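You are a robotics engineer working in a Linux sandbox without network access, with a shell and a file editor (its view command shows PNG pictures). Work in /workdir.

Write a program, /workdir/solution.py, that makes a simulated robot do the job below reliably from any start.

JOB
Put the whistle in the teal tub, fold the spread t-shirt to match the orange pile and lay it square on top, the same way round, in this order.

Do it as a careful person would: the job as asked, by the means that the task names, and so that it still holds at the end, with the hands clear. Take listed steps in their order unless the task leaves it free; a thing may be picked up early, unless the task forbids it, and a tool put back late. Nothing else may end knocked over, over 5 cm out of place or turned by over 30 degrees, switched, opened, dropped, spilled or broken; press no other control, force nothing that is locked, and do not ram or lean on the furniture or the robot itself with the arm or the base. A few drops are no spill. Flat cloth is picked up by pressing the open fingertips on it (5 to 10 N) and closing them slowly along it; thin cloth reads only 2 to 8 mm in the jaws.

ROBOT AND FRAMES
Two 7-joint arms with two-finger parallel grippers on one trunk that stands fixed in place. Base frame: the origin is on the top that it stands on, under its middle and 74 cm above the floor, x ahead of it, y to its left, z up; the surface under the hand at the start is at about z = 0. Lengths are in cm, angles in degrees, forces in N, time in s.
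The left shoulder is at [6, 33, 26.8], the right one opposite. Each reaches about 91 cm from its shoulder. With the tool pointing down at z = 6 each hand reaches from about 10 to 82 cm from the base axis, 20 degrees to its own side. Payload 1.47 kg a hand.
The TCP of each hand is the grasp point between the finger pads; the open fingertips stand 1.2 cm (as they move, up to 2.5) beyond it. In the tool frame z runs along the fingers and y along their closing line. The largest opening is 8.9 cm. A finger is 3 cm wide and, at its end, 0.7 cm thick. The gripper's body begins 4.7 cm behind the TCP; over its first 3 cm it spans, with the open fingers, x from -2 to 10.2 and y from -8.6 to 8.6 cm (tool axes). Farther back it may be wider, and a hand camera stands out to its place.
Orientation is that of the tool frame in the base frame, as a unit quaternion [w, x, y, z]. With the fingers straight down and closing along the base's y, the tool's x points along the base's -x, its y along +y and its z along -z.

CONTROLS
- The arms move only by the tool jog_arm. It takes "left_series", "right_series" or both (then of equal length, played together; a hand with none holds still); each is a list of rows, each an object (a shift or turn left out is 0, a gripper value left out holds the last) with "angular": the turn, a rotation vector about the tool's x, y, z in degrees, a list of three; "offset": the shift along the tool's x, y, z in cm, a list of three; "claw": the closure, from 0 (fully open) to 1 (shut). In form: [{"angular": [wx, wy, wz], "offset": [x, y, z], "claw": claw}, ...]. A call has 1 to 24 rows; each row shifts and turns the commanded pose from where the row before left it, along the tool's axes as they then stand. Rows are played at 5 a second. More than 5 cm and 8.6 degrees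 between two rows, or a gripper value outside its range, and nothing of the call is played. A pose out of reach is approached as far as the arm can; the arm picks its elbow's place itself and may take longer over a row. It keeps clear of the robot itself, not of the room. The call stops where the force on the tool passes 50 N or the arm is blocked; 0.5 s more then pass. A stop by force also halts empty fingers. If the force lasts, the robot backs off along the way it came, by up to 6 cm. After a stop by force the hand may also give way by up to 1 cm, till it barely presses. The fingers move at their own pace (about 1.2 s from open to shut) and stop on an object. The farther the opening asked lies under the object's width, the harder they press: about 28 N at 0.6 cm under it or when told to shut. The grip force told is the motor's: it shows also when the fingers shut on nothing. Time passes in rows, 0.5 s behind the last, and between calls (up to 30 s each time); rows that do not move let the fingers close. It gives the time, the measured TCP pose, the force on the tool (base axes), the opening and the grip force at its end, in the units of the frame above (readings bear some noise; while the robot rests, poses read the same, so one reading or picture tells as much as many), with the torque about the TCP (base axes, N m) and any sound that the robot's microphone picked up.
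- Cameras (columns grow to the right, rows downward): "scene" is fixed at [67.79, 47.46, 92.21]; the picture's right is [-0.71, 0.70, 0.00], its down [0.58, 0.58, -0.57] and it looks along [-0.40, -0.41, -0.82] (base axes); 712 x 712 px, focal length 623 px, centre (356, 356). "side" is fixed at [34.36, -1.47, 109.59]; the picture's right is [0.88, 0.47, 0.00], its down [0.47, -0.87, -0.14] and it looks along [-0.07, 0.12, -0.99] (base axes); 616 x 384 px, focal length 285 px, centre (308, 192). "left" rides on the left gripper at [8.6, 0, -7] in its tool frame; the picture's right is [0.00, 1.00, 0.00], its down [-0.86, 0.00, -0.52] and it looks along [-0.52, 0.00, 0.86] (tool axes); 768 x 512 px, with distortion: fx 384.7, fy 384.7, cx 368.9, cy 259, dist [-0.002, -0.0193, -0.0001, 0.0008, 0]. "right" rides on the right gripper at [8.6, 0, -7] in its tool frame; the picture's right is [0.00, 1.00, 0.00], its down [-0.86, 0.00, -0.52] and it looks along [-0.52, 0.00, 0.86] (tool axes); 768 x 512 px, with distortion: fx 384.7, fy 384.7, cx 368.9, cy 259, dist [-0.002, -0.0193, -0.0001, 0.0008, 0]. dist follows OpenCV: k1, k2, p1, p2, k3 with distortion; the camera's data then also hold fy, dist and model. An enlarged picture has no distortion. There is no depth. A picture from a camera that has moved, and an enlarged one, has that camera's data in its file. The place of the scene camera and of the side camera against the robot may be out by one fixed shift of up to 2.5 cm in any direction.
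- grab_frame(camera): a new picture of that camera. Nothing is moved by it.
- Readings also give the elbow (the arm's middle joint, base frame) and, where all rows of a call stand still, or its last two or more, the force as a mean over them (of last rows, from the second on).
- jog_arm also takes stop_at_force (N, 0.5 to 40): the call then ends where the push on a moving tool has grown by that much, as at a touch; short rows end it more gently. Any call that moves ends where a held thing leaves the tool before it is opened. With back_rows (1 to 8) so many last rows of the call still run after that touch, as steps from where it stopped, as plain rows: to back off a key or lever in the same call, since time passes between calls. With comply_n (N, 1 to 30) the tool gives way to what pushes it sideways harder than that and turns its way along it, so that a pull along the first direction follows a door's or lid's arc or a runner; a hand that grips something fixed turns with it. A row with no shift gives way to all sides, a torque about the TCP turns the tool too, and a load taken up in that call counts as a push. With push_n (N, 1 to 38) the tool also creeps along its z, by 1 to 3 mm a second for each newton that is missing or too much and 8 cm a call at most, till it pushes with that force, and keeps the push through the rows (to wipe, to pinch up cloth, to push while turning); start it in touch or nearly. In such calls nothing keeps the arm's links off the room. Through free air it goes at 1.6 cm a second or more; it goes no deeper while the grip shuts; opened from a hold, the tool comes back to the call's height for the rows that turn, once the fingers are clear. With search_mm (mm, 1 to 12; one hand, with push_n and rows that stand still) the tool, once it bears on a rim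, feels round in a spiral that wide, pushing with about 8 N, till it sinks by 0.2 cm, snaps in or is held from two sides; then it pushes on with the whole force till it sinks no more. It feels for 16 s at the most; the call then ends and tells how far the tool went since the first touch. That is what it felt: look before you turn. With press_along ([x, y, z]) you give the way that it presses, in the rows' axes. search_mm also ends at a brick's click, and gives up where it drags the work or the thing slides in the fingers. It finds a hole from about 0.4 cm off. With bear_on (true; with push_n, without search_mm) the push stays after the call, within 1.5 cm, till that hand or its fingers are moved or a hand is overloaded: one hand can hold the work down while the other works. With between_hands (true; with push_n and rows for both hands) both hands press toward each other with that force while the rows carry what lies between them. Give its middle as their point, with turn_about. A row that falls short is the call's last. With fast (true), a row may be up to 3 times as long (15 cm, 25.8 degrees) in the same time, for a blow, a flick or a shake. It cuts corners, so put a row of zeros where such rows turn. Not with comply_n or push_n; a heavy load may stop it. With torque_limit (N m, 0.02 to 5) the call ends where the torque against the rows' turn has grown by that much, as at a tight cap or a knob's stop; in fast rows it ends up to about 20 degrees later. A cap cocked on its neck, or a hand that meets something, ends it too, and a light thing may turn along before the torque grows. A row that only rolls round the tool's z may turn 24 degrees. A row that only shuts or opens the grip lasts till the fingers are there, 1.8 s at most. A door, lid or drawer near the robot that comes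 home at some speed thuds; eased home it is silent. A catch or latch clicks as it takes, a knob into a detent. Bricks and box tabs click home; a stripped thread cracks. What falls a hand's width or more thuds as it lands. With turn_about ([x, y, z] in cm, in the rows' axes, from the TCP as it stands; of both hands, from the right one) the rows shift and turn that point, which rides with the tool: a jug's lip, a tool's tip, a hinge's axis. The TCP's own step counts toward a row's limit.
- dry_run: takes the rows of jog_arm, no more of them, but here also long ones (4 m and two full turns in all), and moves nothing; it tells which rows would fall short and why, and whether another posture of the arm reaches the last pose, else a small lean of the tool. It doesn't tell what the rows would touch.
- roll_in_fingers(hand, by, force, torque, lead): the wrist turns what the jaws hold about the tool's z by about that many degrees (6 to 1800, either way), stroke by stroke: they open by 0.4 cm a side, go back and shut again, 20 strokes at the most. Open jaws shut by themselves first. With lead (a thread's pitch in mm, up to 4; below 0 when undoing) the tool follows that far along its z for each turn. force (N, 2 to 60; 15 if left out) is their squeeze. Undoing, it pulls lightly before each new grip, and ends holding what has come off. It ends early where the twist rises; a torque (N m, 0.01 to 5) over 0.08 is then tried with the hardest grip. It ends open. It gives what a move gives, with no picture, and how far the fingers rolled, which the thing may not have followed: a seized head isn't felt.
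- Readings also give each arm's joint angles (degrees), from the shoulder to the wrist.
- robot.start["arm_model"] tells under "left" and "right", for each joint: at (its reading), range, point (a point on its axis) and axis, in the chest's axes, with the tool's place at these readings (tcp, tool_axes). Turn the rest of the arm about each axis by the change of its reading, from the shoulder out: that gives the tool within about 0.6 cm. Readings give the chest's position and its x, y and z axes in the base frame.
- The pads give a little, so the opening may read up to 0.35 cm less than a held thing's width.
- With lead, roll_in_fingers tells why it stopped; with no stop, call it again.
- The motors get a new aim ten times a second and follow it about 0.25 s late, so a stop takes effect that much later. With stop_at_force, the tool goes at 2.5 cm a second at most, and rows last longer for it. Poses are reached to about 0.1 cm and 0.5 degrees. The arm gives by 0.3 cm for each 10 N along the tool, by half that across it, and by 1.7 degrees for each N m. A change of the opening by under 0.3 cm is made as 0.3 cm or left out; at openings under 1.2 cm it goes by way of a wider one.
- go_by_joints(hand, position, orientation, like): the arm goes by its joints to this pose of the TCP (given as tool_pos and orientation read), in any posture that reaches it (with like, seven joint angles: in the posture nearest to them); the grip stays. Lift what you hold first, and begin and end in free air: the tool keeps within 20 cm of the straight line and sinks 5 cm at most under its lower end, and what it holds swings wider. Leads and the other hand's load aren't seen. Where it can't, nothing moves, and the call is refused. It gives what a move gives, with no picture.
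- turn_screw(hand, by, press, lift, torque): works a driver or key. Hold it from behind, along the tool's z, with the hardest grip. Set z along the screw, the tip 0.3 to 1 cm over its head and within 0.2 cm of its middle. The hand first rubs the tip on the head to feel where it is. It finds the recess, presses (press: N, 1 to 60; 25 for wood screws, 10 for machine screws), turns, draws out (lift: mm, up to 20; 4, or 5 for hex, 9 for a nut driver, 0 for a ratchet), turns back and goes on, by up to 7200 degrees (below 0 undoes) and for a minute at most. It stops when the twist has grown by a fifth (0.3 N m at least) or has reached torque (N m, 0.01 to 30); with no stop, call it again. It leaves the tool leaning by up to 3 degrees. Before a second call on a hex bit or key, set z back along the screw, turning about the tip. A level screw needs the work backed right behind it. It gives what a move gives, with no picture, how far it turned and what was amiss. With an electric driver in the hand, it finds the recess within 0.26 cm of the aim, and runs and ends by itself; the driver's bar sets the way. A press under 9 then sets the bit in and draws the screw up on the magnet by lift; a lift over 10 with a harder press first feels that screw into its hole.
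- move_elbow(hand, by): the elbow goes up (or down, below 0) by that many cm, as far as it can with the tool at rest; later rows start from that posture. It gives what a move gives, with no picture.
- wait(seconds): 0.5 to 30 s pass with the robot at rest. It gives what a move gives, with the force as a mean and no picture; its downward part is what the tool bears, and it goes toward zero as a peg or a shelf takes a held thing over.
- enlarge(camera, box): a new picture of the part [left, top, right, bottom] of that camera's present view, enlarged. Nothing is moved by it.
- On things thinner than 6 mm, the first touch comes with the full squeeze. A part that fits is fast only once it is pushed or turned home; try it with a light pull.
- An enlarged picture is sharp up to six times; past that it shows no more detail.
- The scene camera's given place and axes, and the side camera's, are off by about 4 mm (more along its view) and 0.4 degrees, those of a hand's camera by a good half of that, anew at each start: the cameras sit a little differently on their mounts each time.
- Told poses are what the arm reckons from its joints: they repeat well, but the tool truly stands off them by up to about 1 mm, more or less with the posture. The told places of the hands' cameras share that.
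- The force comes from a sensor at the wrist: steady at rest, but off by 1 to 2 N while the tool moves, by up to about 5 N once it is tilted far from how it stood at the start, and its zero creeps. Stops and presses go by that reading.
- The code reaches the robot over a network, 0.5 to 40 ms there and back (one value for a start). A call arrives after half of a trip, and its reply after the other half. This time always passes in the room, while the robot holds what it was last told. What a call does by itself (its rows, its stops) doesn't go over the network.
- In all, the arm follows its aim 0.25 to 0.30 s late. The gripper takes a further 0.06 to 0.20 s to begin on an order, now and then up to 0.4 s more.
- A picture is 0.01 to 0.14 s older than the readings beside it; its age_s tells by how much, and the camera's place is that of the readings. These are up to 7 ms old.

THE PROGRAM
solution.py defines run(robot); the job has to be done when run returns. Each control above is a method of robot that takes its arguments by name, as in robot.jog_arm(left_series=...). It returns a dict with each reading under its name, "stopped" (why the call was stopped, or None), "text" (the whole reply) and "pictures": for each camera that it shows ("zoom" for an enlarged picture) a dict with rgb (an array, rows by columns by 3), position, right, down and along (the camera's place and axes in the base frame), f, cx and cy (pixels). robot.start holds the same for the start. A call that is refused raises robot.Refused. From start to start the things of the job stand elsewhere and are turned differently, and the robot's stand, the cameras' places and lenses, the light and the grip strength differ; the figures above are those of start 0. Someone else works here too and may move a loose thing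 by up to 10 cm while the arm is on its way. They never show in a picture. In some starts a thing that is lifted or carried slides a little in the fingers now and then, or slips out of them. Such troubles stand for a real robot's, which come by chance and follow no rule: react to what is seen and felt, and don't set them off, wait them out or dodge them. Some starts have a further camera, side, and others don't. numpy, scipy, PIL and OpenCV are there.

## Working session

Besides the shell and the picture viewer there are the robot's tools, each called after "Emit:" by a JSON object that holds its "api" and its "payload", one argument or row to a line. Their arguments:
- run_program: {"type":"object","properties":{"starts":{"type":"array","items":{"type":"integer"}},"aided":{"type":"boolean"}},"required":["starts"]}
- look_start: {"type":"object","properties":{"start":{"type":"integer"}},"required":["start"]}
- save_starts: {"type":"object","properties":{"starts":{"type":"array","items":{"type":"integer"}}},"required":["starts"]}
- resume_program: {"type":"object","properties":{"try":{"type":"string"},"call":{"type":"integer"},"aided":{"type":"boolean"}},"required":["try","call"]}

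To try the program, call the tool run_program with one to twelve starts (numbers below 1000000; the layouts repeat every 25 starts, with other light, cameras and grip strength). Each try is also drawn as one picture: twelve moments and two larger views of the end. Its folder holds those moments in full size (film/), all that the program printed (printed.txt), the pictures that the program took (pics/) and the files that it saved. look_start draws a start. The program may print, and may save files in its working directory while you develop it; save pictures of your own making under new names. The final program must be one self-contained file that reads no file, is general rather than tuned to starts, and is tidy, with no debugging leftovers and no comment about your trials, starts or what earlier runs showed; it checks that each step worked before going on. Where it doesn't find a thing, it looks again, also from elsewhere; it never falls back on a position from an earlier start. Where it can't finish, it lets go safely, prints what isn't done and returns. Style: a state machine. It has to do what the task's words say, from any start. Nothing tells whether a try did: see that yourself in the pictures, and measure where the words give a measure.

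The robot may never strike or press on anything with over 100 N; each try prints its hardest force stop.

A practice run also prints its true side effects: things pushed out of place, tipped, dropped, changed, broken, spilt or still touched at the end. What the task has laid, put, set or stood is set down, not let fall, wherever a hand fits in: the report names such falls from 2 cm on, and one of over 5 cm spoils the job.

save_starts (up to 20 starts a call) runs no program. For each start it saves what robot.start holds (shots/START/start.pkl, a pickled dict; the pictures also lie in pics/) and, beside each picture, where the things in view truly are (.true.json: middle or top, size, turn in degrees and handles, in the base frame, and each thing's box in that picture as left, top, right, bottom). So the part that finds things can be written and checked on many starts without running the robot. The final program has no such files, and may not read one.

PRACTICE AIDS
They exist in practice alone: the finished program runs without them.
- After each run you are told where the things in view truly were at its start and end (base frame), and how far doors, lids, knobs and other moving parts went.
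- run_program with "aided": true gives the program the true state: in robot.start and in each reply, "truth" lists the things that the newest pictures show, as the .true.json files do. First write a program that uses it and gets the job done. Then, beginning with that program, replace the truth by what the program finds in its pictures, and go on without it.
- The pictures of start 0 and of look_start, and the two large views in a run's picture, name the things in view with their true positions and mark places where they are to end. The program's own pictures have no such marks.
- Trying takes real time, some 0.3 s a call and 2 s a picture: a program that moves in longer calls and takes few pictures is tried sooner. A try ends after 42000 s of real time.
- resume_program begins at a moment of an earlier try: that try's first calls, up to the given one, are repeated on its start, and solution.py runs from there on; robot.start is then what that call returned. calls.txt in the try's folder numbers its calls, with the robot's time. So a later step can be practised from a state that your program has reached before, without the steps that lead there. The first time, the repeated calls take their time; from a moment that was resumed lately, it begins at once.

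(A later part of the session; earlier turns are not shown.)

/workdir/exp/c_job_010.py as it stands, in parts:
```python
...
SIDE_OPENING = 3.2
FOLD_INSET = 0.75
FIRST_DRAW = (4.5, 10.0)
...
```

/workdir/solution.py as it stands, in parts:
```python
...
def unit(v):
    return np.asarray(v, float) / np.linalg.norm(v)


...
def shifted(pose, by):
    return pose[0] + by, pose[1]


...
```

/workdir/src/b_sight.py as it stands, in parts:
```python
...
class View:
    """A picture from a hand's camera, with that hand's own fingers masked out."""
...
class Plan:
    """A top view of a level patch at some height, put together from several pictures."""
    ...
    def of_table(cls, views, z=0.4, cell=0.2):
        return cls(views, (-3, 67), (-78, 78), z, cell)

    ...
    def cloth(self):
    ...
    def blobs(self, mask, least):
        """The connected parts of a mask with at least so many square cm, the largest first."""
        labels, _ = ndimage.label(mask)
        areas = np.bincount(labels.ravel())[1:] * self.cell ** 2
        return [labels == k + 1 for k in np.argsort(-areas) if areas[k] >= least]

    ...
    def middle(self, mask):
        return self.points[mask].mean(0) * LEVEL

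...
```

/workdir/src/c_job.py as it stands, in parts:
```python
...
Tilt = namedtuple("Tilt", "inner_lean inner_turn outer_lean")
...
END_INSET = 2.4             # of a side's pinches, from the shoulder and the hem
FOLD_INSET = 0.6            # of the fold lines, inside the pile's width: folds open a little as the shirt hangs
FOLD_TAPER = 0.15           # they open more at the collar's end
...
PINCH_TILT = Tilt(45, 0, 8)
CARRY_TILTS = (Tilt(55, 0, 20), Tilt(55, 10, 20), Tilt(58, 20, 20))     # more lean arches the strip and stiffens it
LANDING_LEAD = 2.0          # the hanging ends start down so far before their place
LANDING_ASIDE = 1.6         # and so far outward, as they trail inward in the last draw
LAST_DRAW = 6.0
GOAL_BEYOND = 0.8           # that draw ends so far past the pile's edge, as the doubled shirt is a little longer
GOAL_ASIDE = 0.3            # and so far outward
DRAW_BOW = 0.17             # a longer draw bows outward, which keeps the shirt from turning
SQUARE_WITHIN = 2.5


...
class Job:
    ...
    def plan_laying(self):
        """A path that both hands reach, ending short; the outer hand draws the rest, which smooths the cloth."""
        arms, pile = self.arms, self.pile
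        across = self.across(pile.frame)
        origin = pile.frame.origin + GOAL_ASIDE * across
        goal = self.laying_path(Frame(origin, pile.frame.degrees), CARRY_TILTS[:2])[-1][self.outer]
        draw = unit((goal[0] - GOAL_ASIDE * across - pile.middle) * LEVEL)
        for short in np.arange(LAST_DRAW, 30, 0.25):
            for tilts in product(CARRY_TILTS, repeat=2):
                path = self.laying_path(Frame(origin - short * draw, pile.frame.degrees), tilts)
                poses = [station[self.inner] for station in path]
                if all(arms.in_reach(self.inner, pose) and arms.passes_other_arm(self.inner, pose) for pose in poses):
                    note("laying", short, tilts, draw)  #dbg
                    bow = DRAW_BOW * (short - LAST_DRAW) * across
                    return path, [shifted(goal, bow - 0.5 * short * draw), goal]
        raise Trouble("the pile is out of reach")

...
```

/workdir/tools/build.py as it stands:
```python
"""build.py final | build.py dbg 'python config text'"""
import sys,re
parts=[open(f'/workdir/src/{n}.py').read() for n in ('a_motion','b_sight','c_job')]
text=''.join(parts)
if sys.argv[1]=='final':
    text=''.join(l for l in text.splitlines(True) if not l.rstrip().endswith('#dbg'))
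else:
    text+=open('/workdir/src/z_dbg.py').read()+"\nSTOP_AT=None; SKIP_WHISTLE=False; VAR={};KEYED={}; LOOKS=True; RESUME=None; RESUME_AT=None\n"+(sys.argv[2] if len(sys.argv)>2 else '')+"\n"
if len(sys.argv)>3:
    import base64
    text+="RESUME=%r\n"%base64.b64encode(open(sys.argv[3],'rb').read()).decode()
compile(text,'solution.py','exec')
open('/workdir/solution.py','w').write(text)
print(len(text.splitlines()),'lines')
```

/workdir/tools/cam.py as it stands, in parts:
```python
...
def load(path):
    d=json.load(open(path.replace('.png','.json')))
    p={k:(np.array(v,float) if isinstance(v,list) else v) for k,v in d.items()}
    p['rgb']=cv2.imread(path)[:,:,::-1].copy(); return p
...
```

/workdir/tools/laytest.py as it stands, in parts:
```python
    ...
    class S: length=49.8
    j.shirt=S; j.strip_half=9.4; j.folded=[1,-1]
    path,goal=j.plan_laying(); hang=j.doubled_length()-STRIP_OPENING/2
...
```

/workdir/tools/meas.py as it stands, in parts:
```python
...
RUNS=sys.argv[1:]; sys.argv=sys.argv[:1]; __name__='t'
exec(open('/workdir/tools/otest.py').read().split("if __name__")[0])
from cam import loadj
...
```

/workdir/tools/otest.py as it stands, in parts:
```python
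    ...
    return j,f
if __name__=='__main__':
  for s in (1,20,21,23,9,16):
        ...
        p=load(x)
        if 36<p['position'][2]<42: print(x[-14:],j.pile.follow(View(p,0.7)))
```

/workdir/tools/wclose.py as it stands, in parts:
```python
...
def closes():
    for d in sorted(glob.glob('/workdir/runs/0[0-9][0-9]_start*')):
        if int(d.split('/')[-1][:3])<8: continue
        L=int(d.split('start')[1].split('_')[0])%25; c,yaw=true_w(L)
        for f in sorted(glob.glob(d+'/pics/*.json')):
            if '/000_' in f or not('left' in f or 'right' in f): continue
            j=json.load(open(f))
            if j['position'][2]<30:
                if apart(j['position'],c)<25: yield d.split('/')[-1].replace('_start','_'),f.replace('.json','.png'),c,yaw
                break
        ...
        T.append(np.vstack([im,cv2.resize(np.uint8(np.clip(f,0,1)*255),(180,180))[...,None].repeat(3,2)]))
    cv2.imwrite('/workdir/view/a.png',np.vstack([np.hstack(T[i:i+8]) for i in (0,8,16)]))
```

View /workdir/runs/022_start724/film.png

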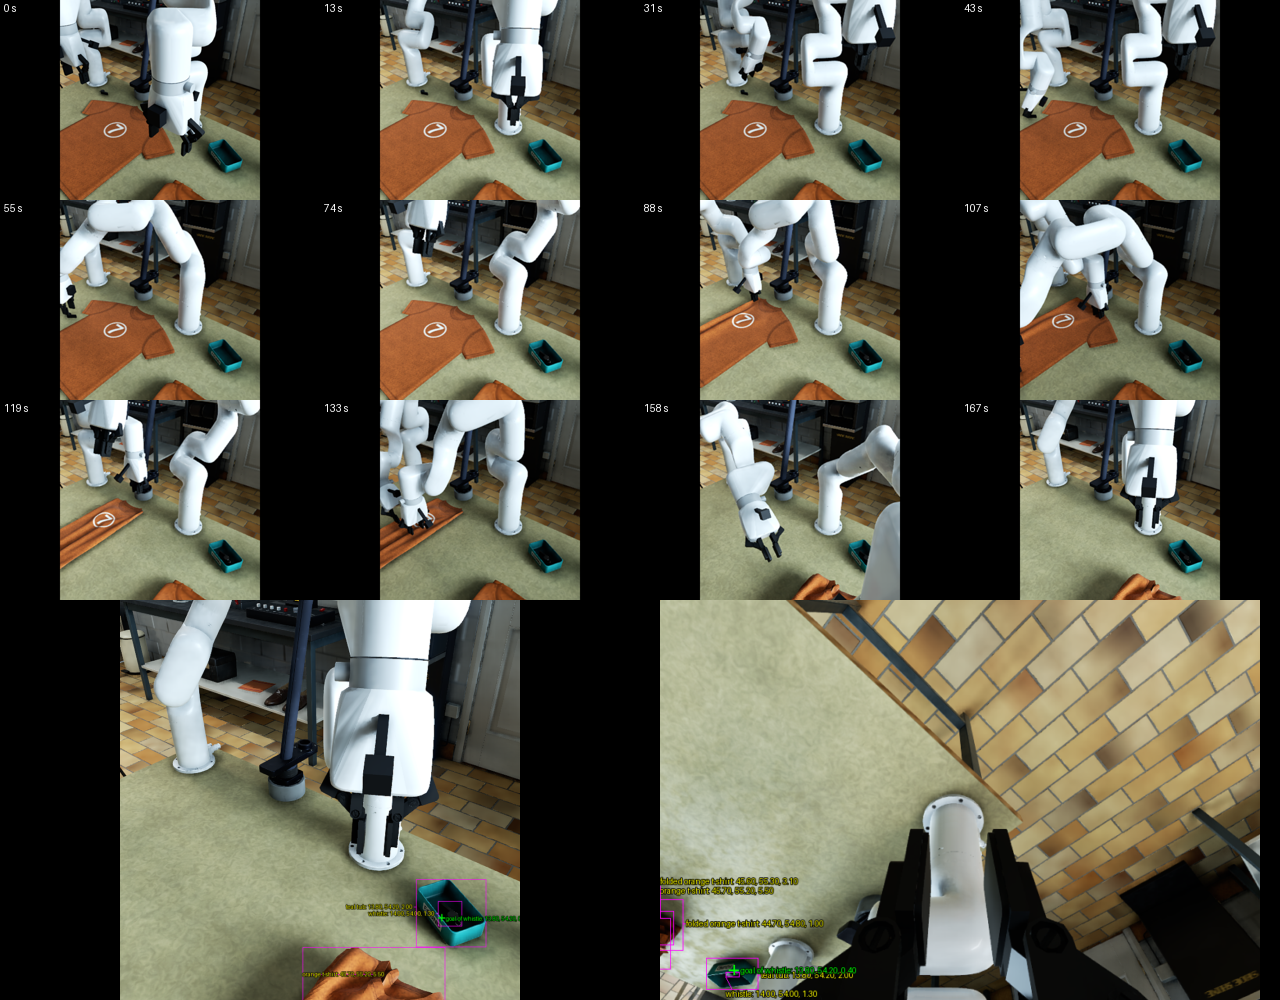

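```bash
cd /workdir && cat > tools/folds.py <<'E'
"""folds.py RUN starts : top views after the first and the second fold"""
import sys,glob,json
ARG=sys.argv[1:]; sys.argv=sys.argv[:1]; __name__='t'
exec(open('/workdir/tools/otest.py').read().split("if __name__")[0])
cols=[]
for s in ARG[1:]:
    d=glob.glob(f'/workdir/runs/{ARG[0]}_*start{s}')[0]
    fs=sorted(f for f in glob.glob(d+'/pics/*.json') if '/000_' not in f and ('left' in f or 'right' in f))
    P=[np.array(json.load(open(f))['position']) for f in fs]
    prs=[fs[i:i+2] for i in range(len(fs)-1) if 'left' in fs[i] and 'right' in fs[i+1] and P[i][2]>50 and P[i+1][2]>50 and abs(P[i][1]+P[i+1][1])<2]
    col=[]
    for pr in prs[-2:]:
        V=[View(load(f.replace('.json','.png')),0.0) for f in pr]
        pl=Plan.of_table(V); m=pl.blobs(pl.cloth(),200)[0]; c=pl.middle(m)
        pl=Plan(V,(3,66),(c[1]-22,c[1]+22),0.4,0.17)
        im=np.zeros(pl.seen.shape+(3,),np.float32)
        for cc,ss in pl.samples[::-1]: im[ss]=cc[ss]
        im=im.astype(np.uint8)[:,:259,::-1].copy(); cv2.putText(im,s,(2,12),0,.45,(255,0,0),1); col.append(im)
    cols.append(np.vstack(col))
cv2.imwrite('/workdir/view/a.png',np.hstack(cols))
E
python3 tools/folds.py 022 724 722 700 704 713 723
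```

```text
(no output)
```

View /workdir/view/a.png

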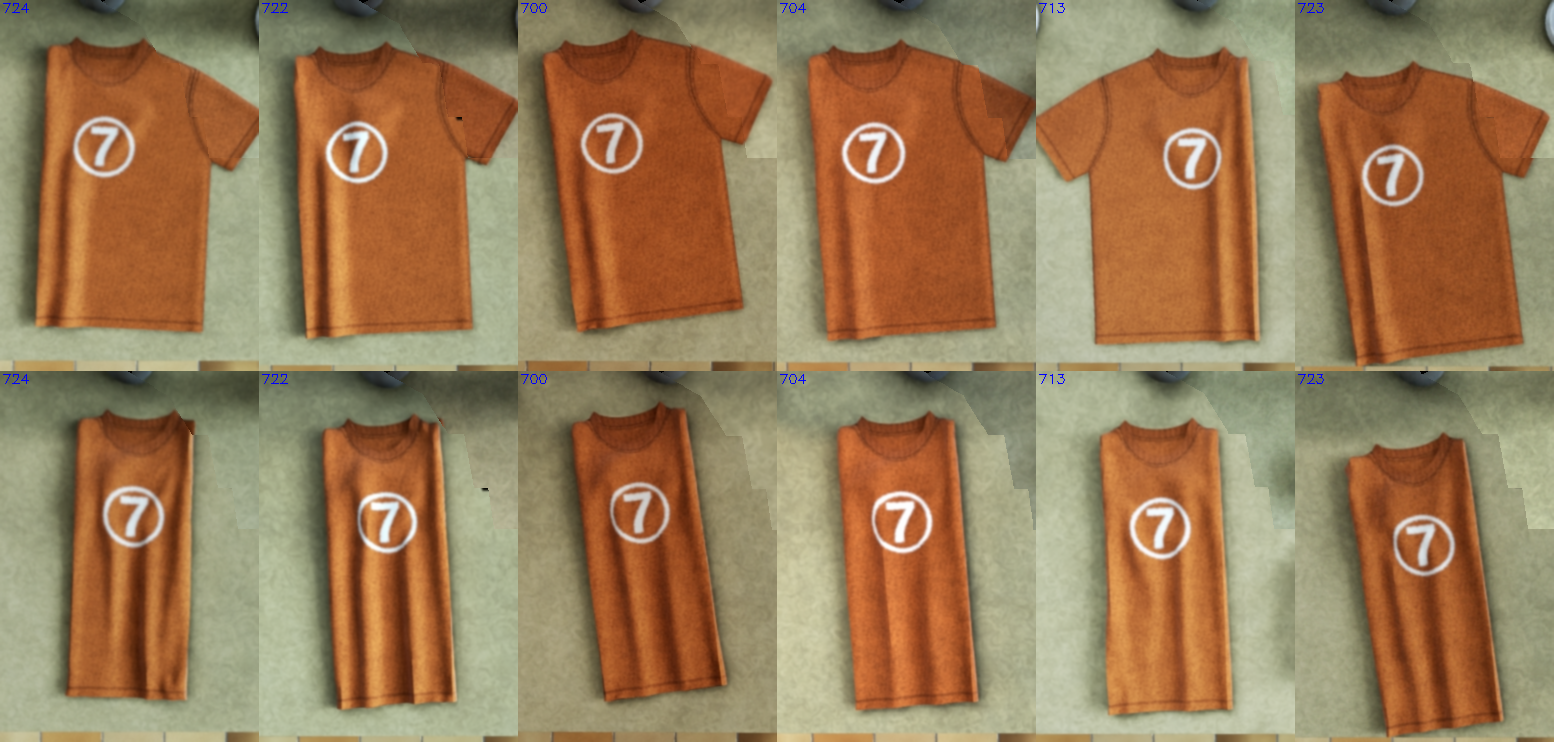

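```bash
cd /workdir && python3 - <<'E'
import cv2,numpy as np,glob
rows=[]
for s in (724,722,716):
    f=[x for x in sorted(glob.glob(f'runs/022_start{s}/pics/*.png')) if 'scene' not in x and 'side' not in x]
    print(f[-3:])
    a,b,c=[cv2.imread(x) for x in f[-3:]]
    rows.append(np.hstack([cv2.resize(a,(576,384)),cv2.resize(b[30:350,130:610],(576,384)),cv2.resize(c[30:350,130:610],(576,384))]))
cv2.imwrite('view/a.png',np.vstack(rows))
E
```

```text
['runs/022_start724/pics/122_left.png', 'runs/022_start724/pics/135_left.png', 'runs/022_start724/pics/138_left.png']
['runs/022_start722/pics/121_left.png', 'runs/022_start722/pics/134_left.png', 'runs/022_start722/pics/136_left.png']
['runs/022_start716/pics/113_right.png', 'runs/022_start716/pics/127_right.png', 'runs/022_start716/pics/130_right.png']
```

View /workdir/view/a.png

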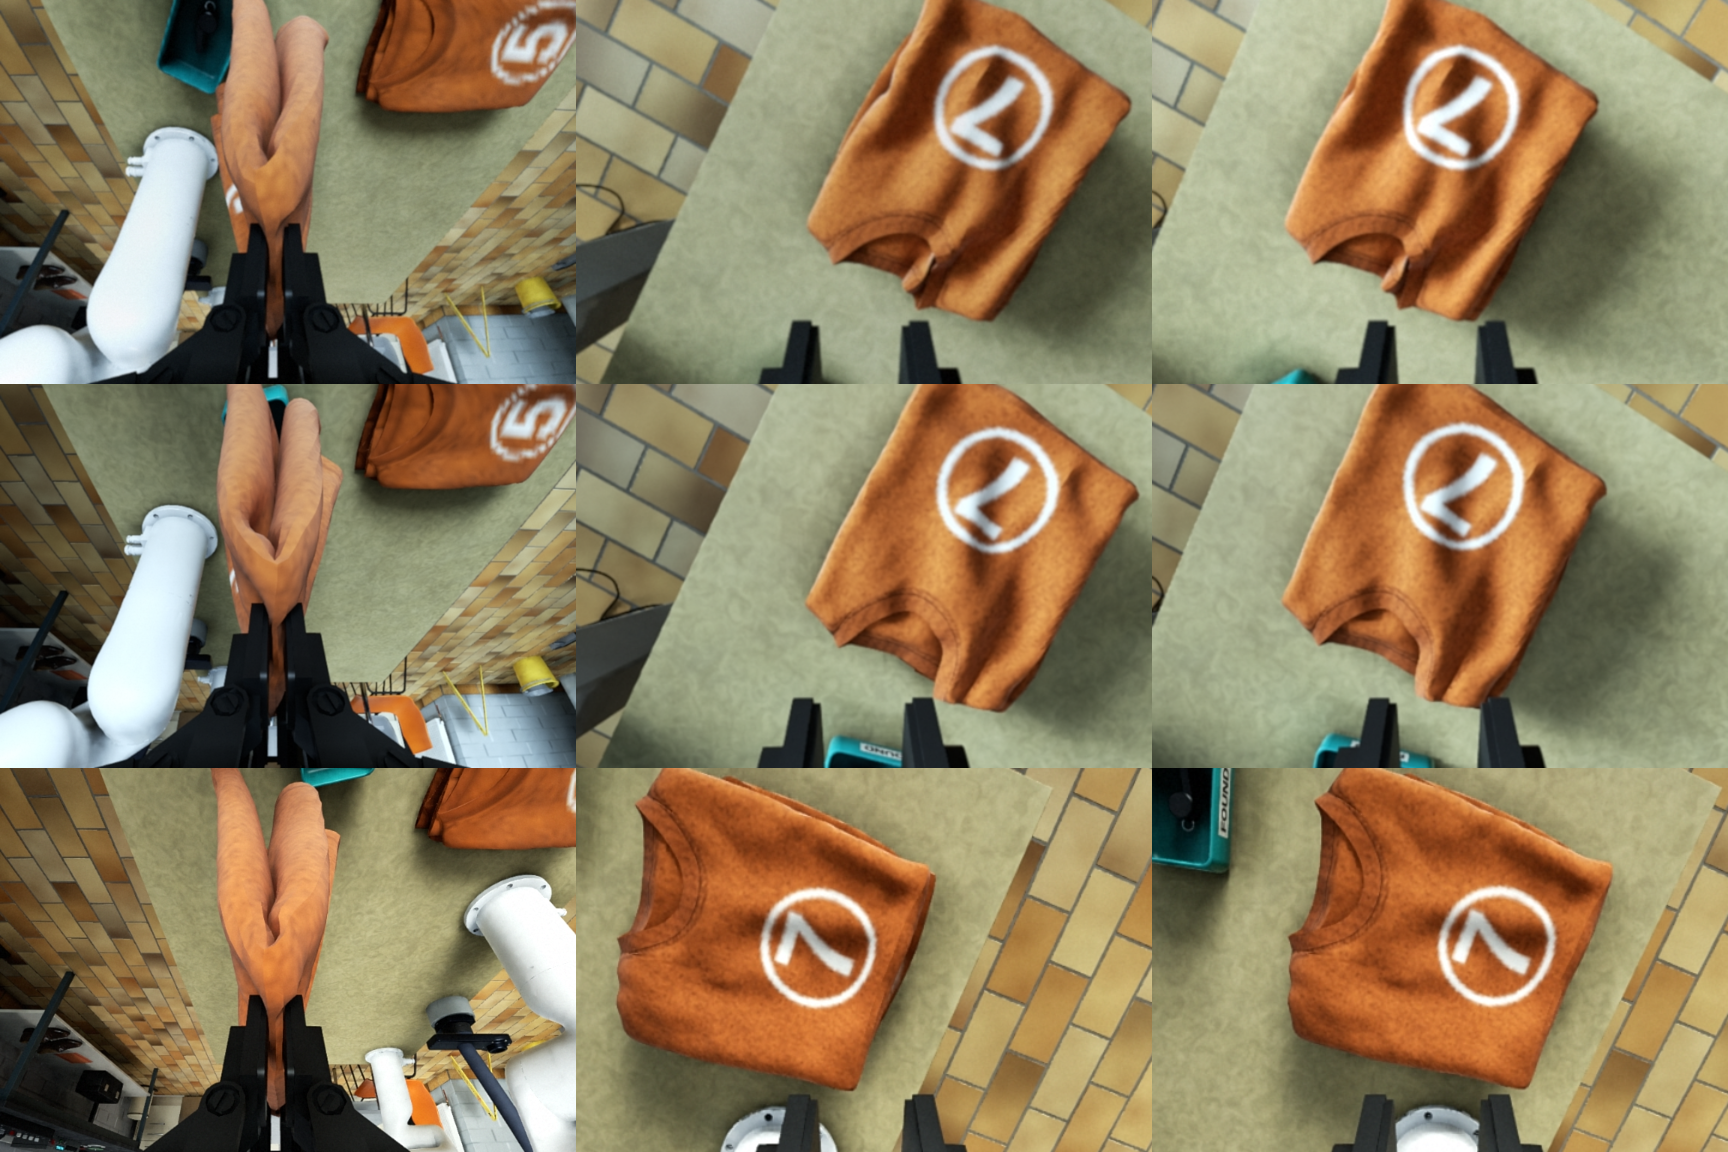

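```bash
cd /workdir && python3 tools/build.py dbg '' && sed -i 's/j.strip_half=9.4/j.strip_half=10.2/' tools/laytest.py && python3 tools/laytest.py | sed 's/Tilt(inner_lean=//g; s/inner_turn=//g; s/outer_lean=//g' | cut -c1-150; python3 tools/build.py final; cat tools/hang.py; ls runs/021_start624/ runs/022_start716; grep -h "" runs/021_start516/log.txt | tail -14 | cut -c1-230
```

```text
1373 lines
0 pile [45.5, 45.3] 1 tub [22.6, 46.7] 73.0 short 6.0 (55, 0, 20), 55, 0, 20)) clear 1.6 lying 0.0
1 pile [45.5, 35.3] 1 tub [23.4, 35.2] 95.0 short 6.0 (55, 0, 20), 55, 0, 20)) clear 2.0 lying 0.0
2 pile [45.5, 45.3] 1 tub [21.4, 35.6] 76.0 short 6.0 (55, 0, 20), 55, 0, 20)) clear 2.8 lying 0.9
3 pile [45.5, 40.3] 1 tub [18.5, 38.7] 108.0 short 6.0 (55, 0, 20), 55, 0, 20)) clear 4.7 lying 3.5
4 pile [45.5, 45.3] 1 tub [19.6, 35.3] 93.0 short 6.0 (55, 0, 20), 55, 0, 20)) clear 5.1 lying 4.0
5 pile [45.5, 45.3] 1 tub [14.4, 46.4] 76.0 short 6.0 (55, 0, 20), 55, 0, 20)) clear 7.7 lying 7.7
6 pile [45.5, 45.3] 1 tub [18.1, 48.2] 126.0 short 6.0 (55, 0, 20), 55, 0, 20)) clear 4.1 lying 2.6
7 pile [45.5, 55.3] 1 tub [19.0, 48.1] 108.0 short 9.75 (55, 0, 20), 58, 20, 20)) clear 2.0 lying 0.0
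8 pile [45.5, 35.3] 1 tub [21.3, 30.9] 80.0 short 6.0 (55, 0, 20), 55, 0, 20)) clear 3.1 lying 1.3
9 pile [45.5, 45.3] 1 tub [22.6, 34.9] 90.0 short 6.0 (55, 0, 20), 55, 0, 20)) clear 2.9 lying 1.1
10 pile [45.5, 45.3] 1 tub [25.0, 38.5] 89.0 short 6.0 (55, 0, 20), 55, 0, 20)) clear 1.1 lying 0.0
11 pile [45.5, 45.3] 1 tub [20.2, 38.9] 103.0 short 6.0 (55, 0, 20), 55, 0, 20)) clear 3.8 lying 2.3
12 pile [45.5, 45.3] 1 tub [19.5, 38.6] 107.0 short 6.0 (55, 0, 20), 55, 0, 20)) clear 4.1 lying 2.7
13 pile [45.5, 35.3] 1 tub [22.0, 32.2] 85.0 short 6.0 (55, 0, 20), 55, 0, 20)) clear 2.9 lying 1.1
14 pile [45.5, 45.3] 1 tub [15.4, 46.4] 102.0 short 6.0 (55, 0, 20), 55, 0, 20)) clear 7.2 lying 7.1
15 pile [45.5, 35.3] 1 tub [20.2, 37.4] 117.0 short 6.0 (55, 0, 20), 55, 0, 20)) clear 2.9 lying 1.1
16 pile [14.5, -55.3] 181 tub [39.6, -58.1] -77.0 short 17.5 (55, 0, 20), 55, 0, 20)) clear 0.0 lying 0.0
17 pile [45.5, 55.3] 1 tub [13.8, 46.8] 117.0 short 9.75 (55, 0, 20), 58, 20, 20)) clear 5.3 lying 4.5
18 pile [45.5, 55.3] 1 tub [15.7, 46.0] 105.0 short 9.75 (55, 0, 20), 58, 20, 20)) clear 4.6 lying 3.5
19 pile [45.5, 45.3] 1 tub [21.4, 48.5] 70.0 short 6.0 (55, 0, 20), 55, 0, 20)) clear 2.3 lying 0.3
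20 pile [45.5, 45.3] 1 tub [21.6, 39.2] 112.0 short 6.0 (55, 0, 20), 55, 0, 20)) clear 2.3 lying 0.4
21 pile [45.5, 55.3] 1 tub [13.5, 49.6] 120.0 short 9.75 (55, 0, 20), 58, 20, 20)) clear 5.3 lying 4.6
22 pile [45.5, 55.3] 1 tub [21.0, 49.7] 104.0 short 9.75 (55, 0, 20), 58, 20, 20)) clear 0.8 lying 0.0
23 pile [45.5, 55.3] 1 tub [18.2, 58.1] 99.0 short 9.75 (55, 0, 20), 58, 20, 20)) clear 3.0 lying 1.3
24 pile [45.5, 55.3] 1 tub [13.7, 54.1] 60.0 short 9.75 (55, 0, 20), 58, 20, 20)) clear 5.0 lying 4.1
1266 lines
"""hang.py RUN tag starts : crop of scene shot about the pile"""
import sys,glob,pickle,cv2,numpy as np
sys.path.insert(0,'/workdir/tools')
from cam import loadj,project
run,tag=sys.argv[1:3]; T=[]
for s in sys.argv[3:]:
    d=f'/workdir/runs/{run}_start{s}'; P=pickle.load(open(d+'/pile.pkl','rb'))
    p=loadj(sorted(glob.glob(d+f'/s_*_{tag}_scene.jpg'))[-1])
    a,b=project(p,np.array(P['origin'])+[-4,0,17]); a,b=int(a),int(b)
    im=cv2.copyMakeBorder(p['rgb'],200,200,200,200,0)[b+100:b+300,a+100:a+300,::-1]
    im=cv2.resize(im,(320,320),interpolation=cv2.INTER_CUBIC); cv2.putText(im,s,(2,14),0,.5,(0,255,255),1); T.append(im)
while len(T)%5: T.append(T[0]*0)
cv2.imwrite('/workdir/view/h.png',np.vstack([np.hstack(T[i:i+5]) for i in range(0,len(T),5)]))
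runs/021_start624/:
calls.txt
film
film.png
follow.jpg
job_009_MEASURE_SHIRT.pkl
job_023_MEASURE_SHIRT.pkl
job_040_MEASURE_SHIRT.pkl
job_045_PINCH_STRIP.pkl
job_058_CARRY_STRIP.pkl
job_061_LAY_ON_PILE.pkl
job_070_CHECK_STACK.pkl
log.txt
pics
pile.pkl
plan_005.jpg
plan_012.jpg
plan_028.jpg
plan_045.jpg
printed.txt
s_060_over_scene.jpg
s_060_over_scene.pkl
s_063_laid_scene.jpg
s_063_laid_scene.pkl
s_077_top_left.jpg
s_077_top_left.pkl
s_079_a_left.jpg
s_079_a_left.pkl
s_081_b_left.jpg
s_081_b_left.pkl
solution.py

runs/022_start716:
calls.txt
film
film.png
pics
printed.txt
solution.py
  lies as seen right 504.04 0.0 0.0
     press {'right': (np.float64(0.6), 3.1), 'left': (np.float64(0.3), 3.22)}
     press {'right': (np.float64(4.0), 2.97), 'left': (np.float64(3.5), 3.07)}
     press {'right': (np.float64(6.6), 2.94), 'left': (np.float64(8.5), 3.02)}
[65] strip pinch t=96.4 real=1857 l [34.4,5.7,3.1] F[-1.4,0.2,7.8] w0.67 J[95,20,-64,152,105,54,-148] | r [34.8,-4.8,3.1] F[0.3,-0.3,6.0] w0.63 J[15,9,27,148,6,19,125]
[65] LIFT_STRIP t=96.4 real=1857 l [34.4,5.7,3.1] F[-1.4,0.2,7.8] w0.67 J[95,20,-64,152,105,54,-148] | r [34.8,-4.8,3.1] F[0.3,-0.3,6.0] w0.63 J[15,9,27,148,6,19,125]
[66] CARRY_STRIP t=99.5 real=2026 l [44.5,6.4,33.6] F[-0.3,-0.4,-0.4] w0.67 J[72,-26,-49,132,41,49,-90] | r [44.6,-4.9,33.9] F[0.1,1.1,-0.7] w0.63 J[7,-9,19,112,22,69,109]
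laying 16.75 ((55, 0, 20), (55, 0, 20)) [-0.87, -0.48, 0.0]
[69] LAY_ON_PILE t=104.2 real=2257 l [44.6,-42.2,34.1] F[-0.4,-0.6,-0.2] w0.67 J[72,58,-39,40,76,51,-57] | r [45.2,-53.5,34.1] F[0.0,1.3,-0.2] w0.63 J[-17,3,-20,95,16,95,51]
[70] laid t=110.3 real=2517 l [19.4,-41.6,8.1] F[-0.2,-0.6,0.4] w0.63 J[57,56,33,94,18,-21,-46] | r [19.6,-53.0,8.5] F[0.6,1.4,0.2] w0.63 J[-32,-18,-32,158,-1,56,28]
!! dry left hand would fall short: row 1, 2 (row 1: the arm would meet the other arm; short by 0.8 cm and 0.0 degrees; no clear posture reaches the last pose from here; it does with the tool turned by [-11.0, 6.0, -9.0] degrees ab
[79] CHECK_STACK t=118.8 real=2761 l [21.7,-34.9,18.8] F[-0.2,0.2,0.0] w2.16 J[42,35,42,114,18,-16,-42] | r [5.0,-64.5,22.9] F[-0.2,0.5,0.3] w2.25 J[-40,-20,-46,128,-12,86,9]
!! refused right [14.4, -39.2, 18.5] [-0.02, 0.68, -0.73] [0.02, -0.73, -0.68]
stack 2.6 2.3 0.52 -1.67 -0.22
```

```bash
cd /workdir && python3 tools/hang.py 021 over 612 624 510 516 618 && cp view/h.png /tmp/h1.png && python3 tools/hang.py 021 laid 612 624 510 516 618 && python3 -c "
import cv2,numpy as np
cv2.imwrite('view/h.png',np.vstack([cv2.imread('/tmp/h1.png'),cv2.imread('view/h.png')]))"; cat runs/022_start716/printed.txt | head; tail -32 runs/022_start716/calls.txt | tr '\n' ';'
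```

```text
77 105.7 s jog_arm;78 105.7 s grab_frame;79 105.7 s grab_frame;80 108.4 s go_by_joints;81 111.6 s go_by_joints;82 113.1 s jog_arm;83 113.1 s grab_frame;84 114.4 s jog_arm;85 115.1 s jog_arm;86 115.9 s jog_arm;87 116.7 s jog_arm;88 117.4 s jog_arm;89 118.2 s jog_arm;90 118.9 s jog_arm;91 122.2 s jog_arm;92 125.2 s jog_arm;93 129.2 s jog_arm;94 129.2 s grab_frame;95 134.4 s jog_arm;96 135.5 s jog_arm;97 135.6 s dry_run;98 135.6 s dry_run;99 136.7 s jog_arm;100 140.5 s jog_arm;101 141.6 s jog_arm;102 141.6 s dry_run;103 143.2 s jog_arm;104 146.8 s go_by_joints;105 148.9 s go_by_joints;106 148.9 s grab_frame;107 150.1 s jog_arm;108 150.1 s grab_frame;
```

View /workdir/view/h.png

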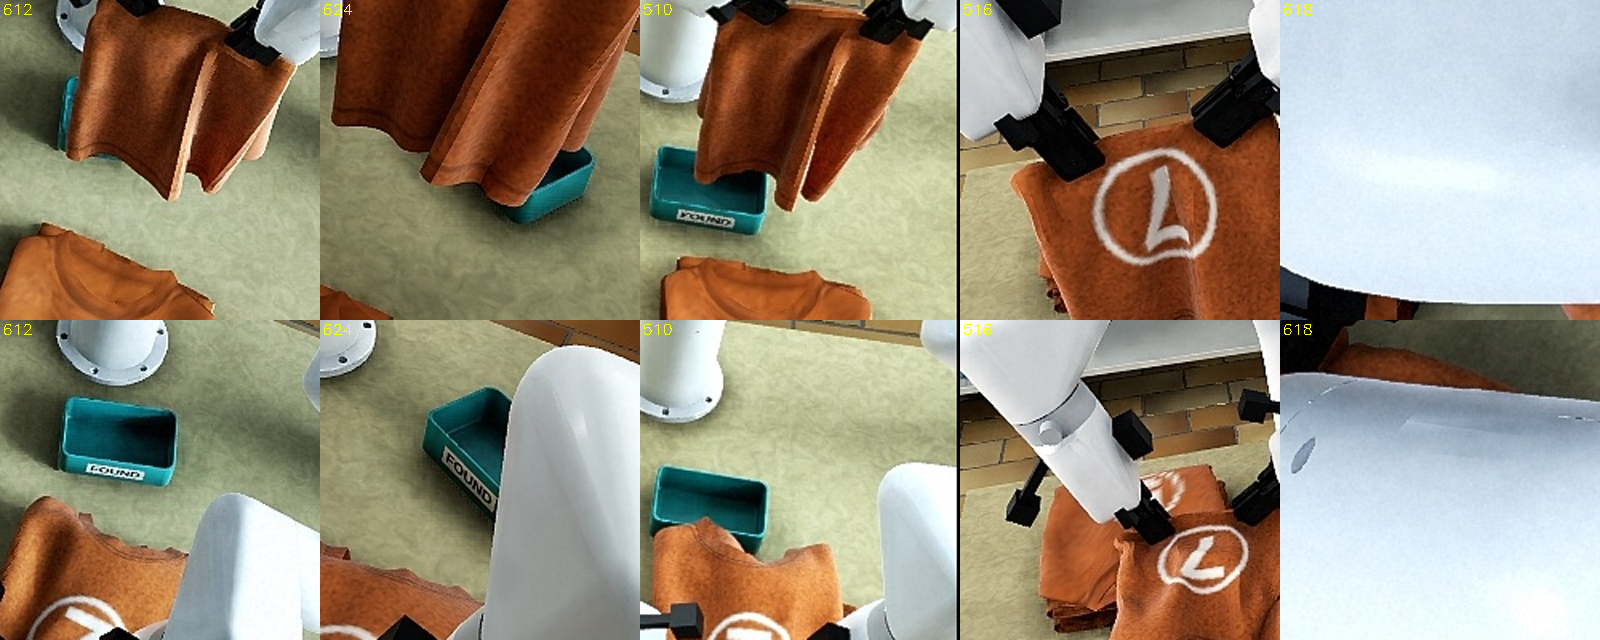

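View /workdir/runs/022_start716/film.png

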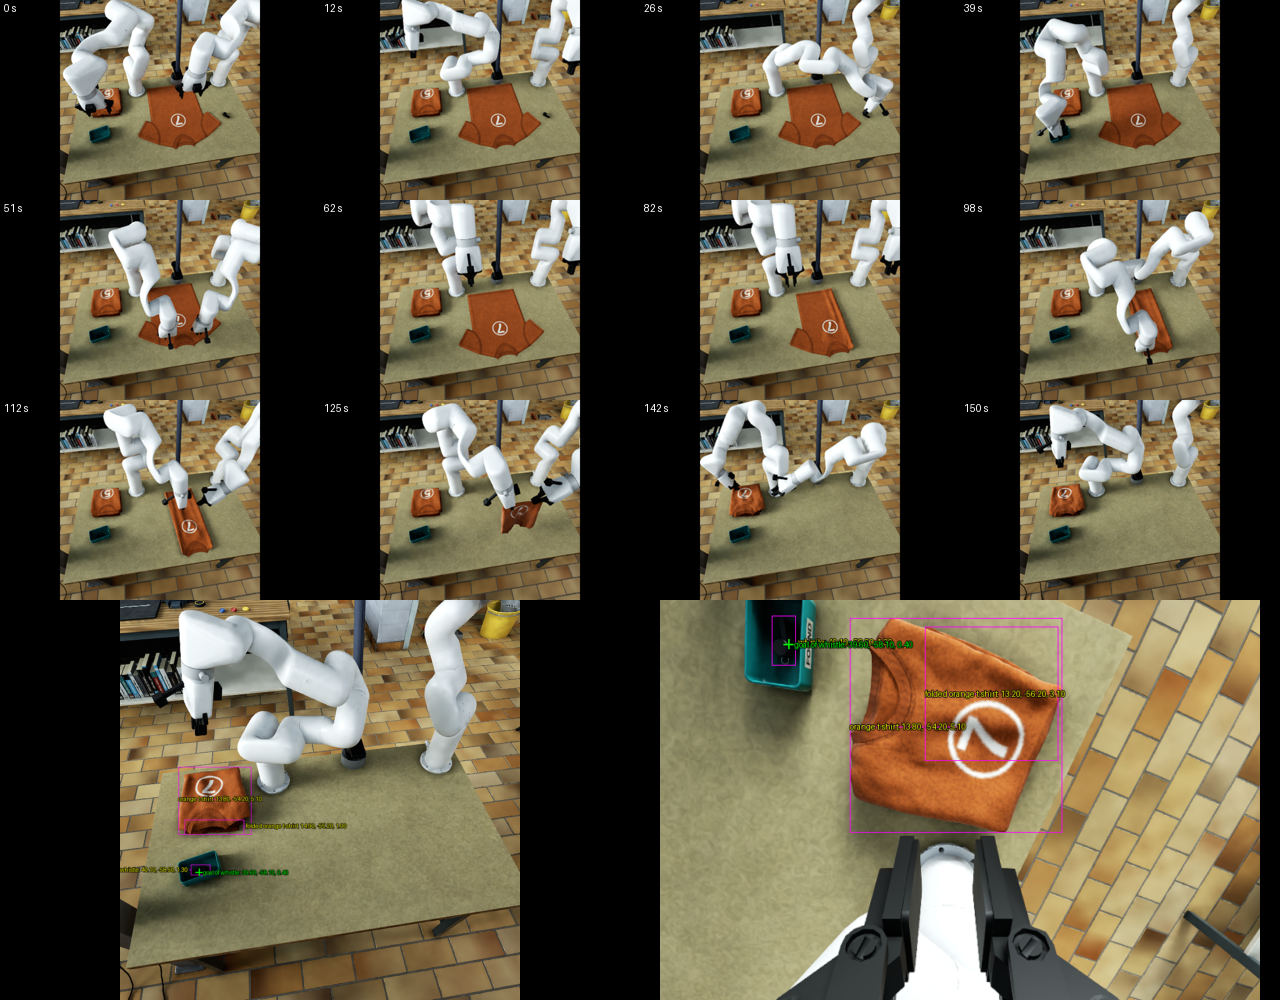

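```bash
cd /workdir && python3 - <<'E'
def rep(a,b):
    global s
    assert s.count(a)==1,(a,s.count(a))
    s=s.replace(a,b)
p='src/c_job.py'; s=open(p).read()
rep("CARRY_TILTS = (Tilt(55, 0, 20), Tilt(55, 10, 20), Tilt(58, 20, 20))     # more lean arches the strip and stiffens it",
    "CARRY_TILTS = (Tilt(50, 0, 14), Tilt(53, 10, 14), Tilt(58, 20, 14))     # the added lean keeps its ends narrow")
rep("FOLD_INSET = 0.6 ","FOLD_INSET = 0.7 ")
rep("LANDING_ASIDE = 1.6 ","LANDING_ASIDE = 2.0 ")
rep("GOAL_ASIDE = 0.3 ","GOAL_ASIDE = 0.5 ")
rep('''DRAW_BOW = 0.17             # a longer draw bows outward, which keeps the shirt from turning
''','''DRAW_BOW = 0.17             # a longer draw bows outward, which keeps the shirt from turning
DRAW_SLIP = 0.09            # and it ends farther out, as the shirt lags and the pile gives
''')
rep('''                    bow = DRAW_BOW * (short - LAST_DRAW) * across
                    return path, [shifted(goal, bow - 0.5 * short * draw), goal]
''','''                    extra = short - LAST_DRAW
                    return path, [shifted(goal, DRAW_BOW * extra * across - 0.5 * short * draw),
                                  shifted(goal, DRAW_SLIP * extra * unit(draw + across))]
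''')
open(p,'w').write(s)
E
python3 tools/build.py dbg '' && python3 tools/laytest.py | sed 's/Tilt(inner_lean=//g; s/inner_turn=//g; s/outer_lean=//g' | cut -c1-150 | sed -n '1,2p;8p;17p'; python3 tools/build.py final; awk 'length>120' solution.py
```

```text
1375 lines
0 pile [45.5, 45.3] 1 tub [22.6, 46.7] 73.0 short 6.0 (50, 0, 14), 50, 0, 14)) clear 1.6 lying 0.0
1 pile [45.5, 35.3] 1 tub [23.4, 35.2] 95.0 short 6.0 (50, 0, 14), 50, 0, 14)) clear 1.9 lying 0.0
7 pile [45.5, 55.3] 1 tub [19.0, 48.1] 108.0 short 10.0 (50, 0, 14), 58, 20, 14)) clear 1.8 lying 0.0
16 pile [14.5, -55.3] 181 tub [39.6, -58.1] -77.0 short 17.5 (53, 10, 14), 50, 0, 14)) clear 0.0 lying 0.0
1268 lines
```

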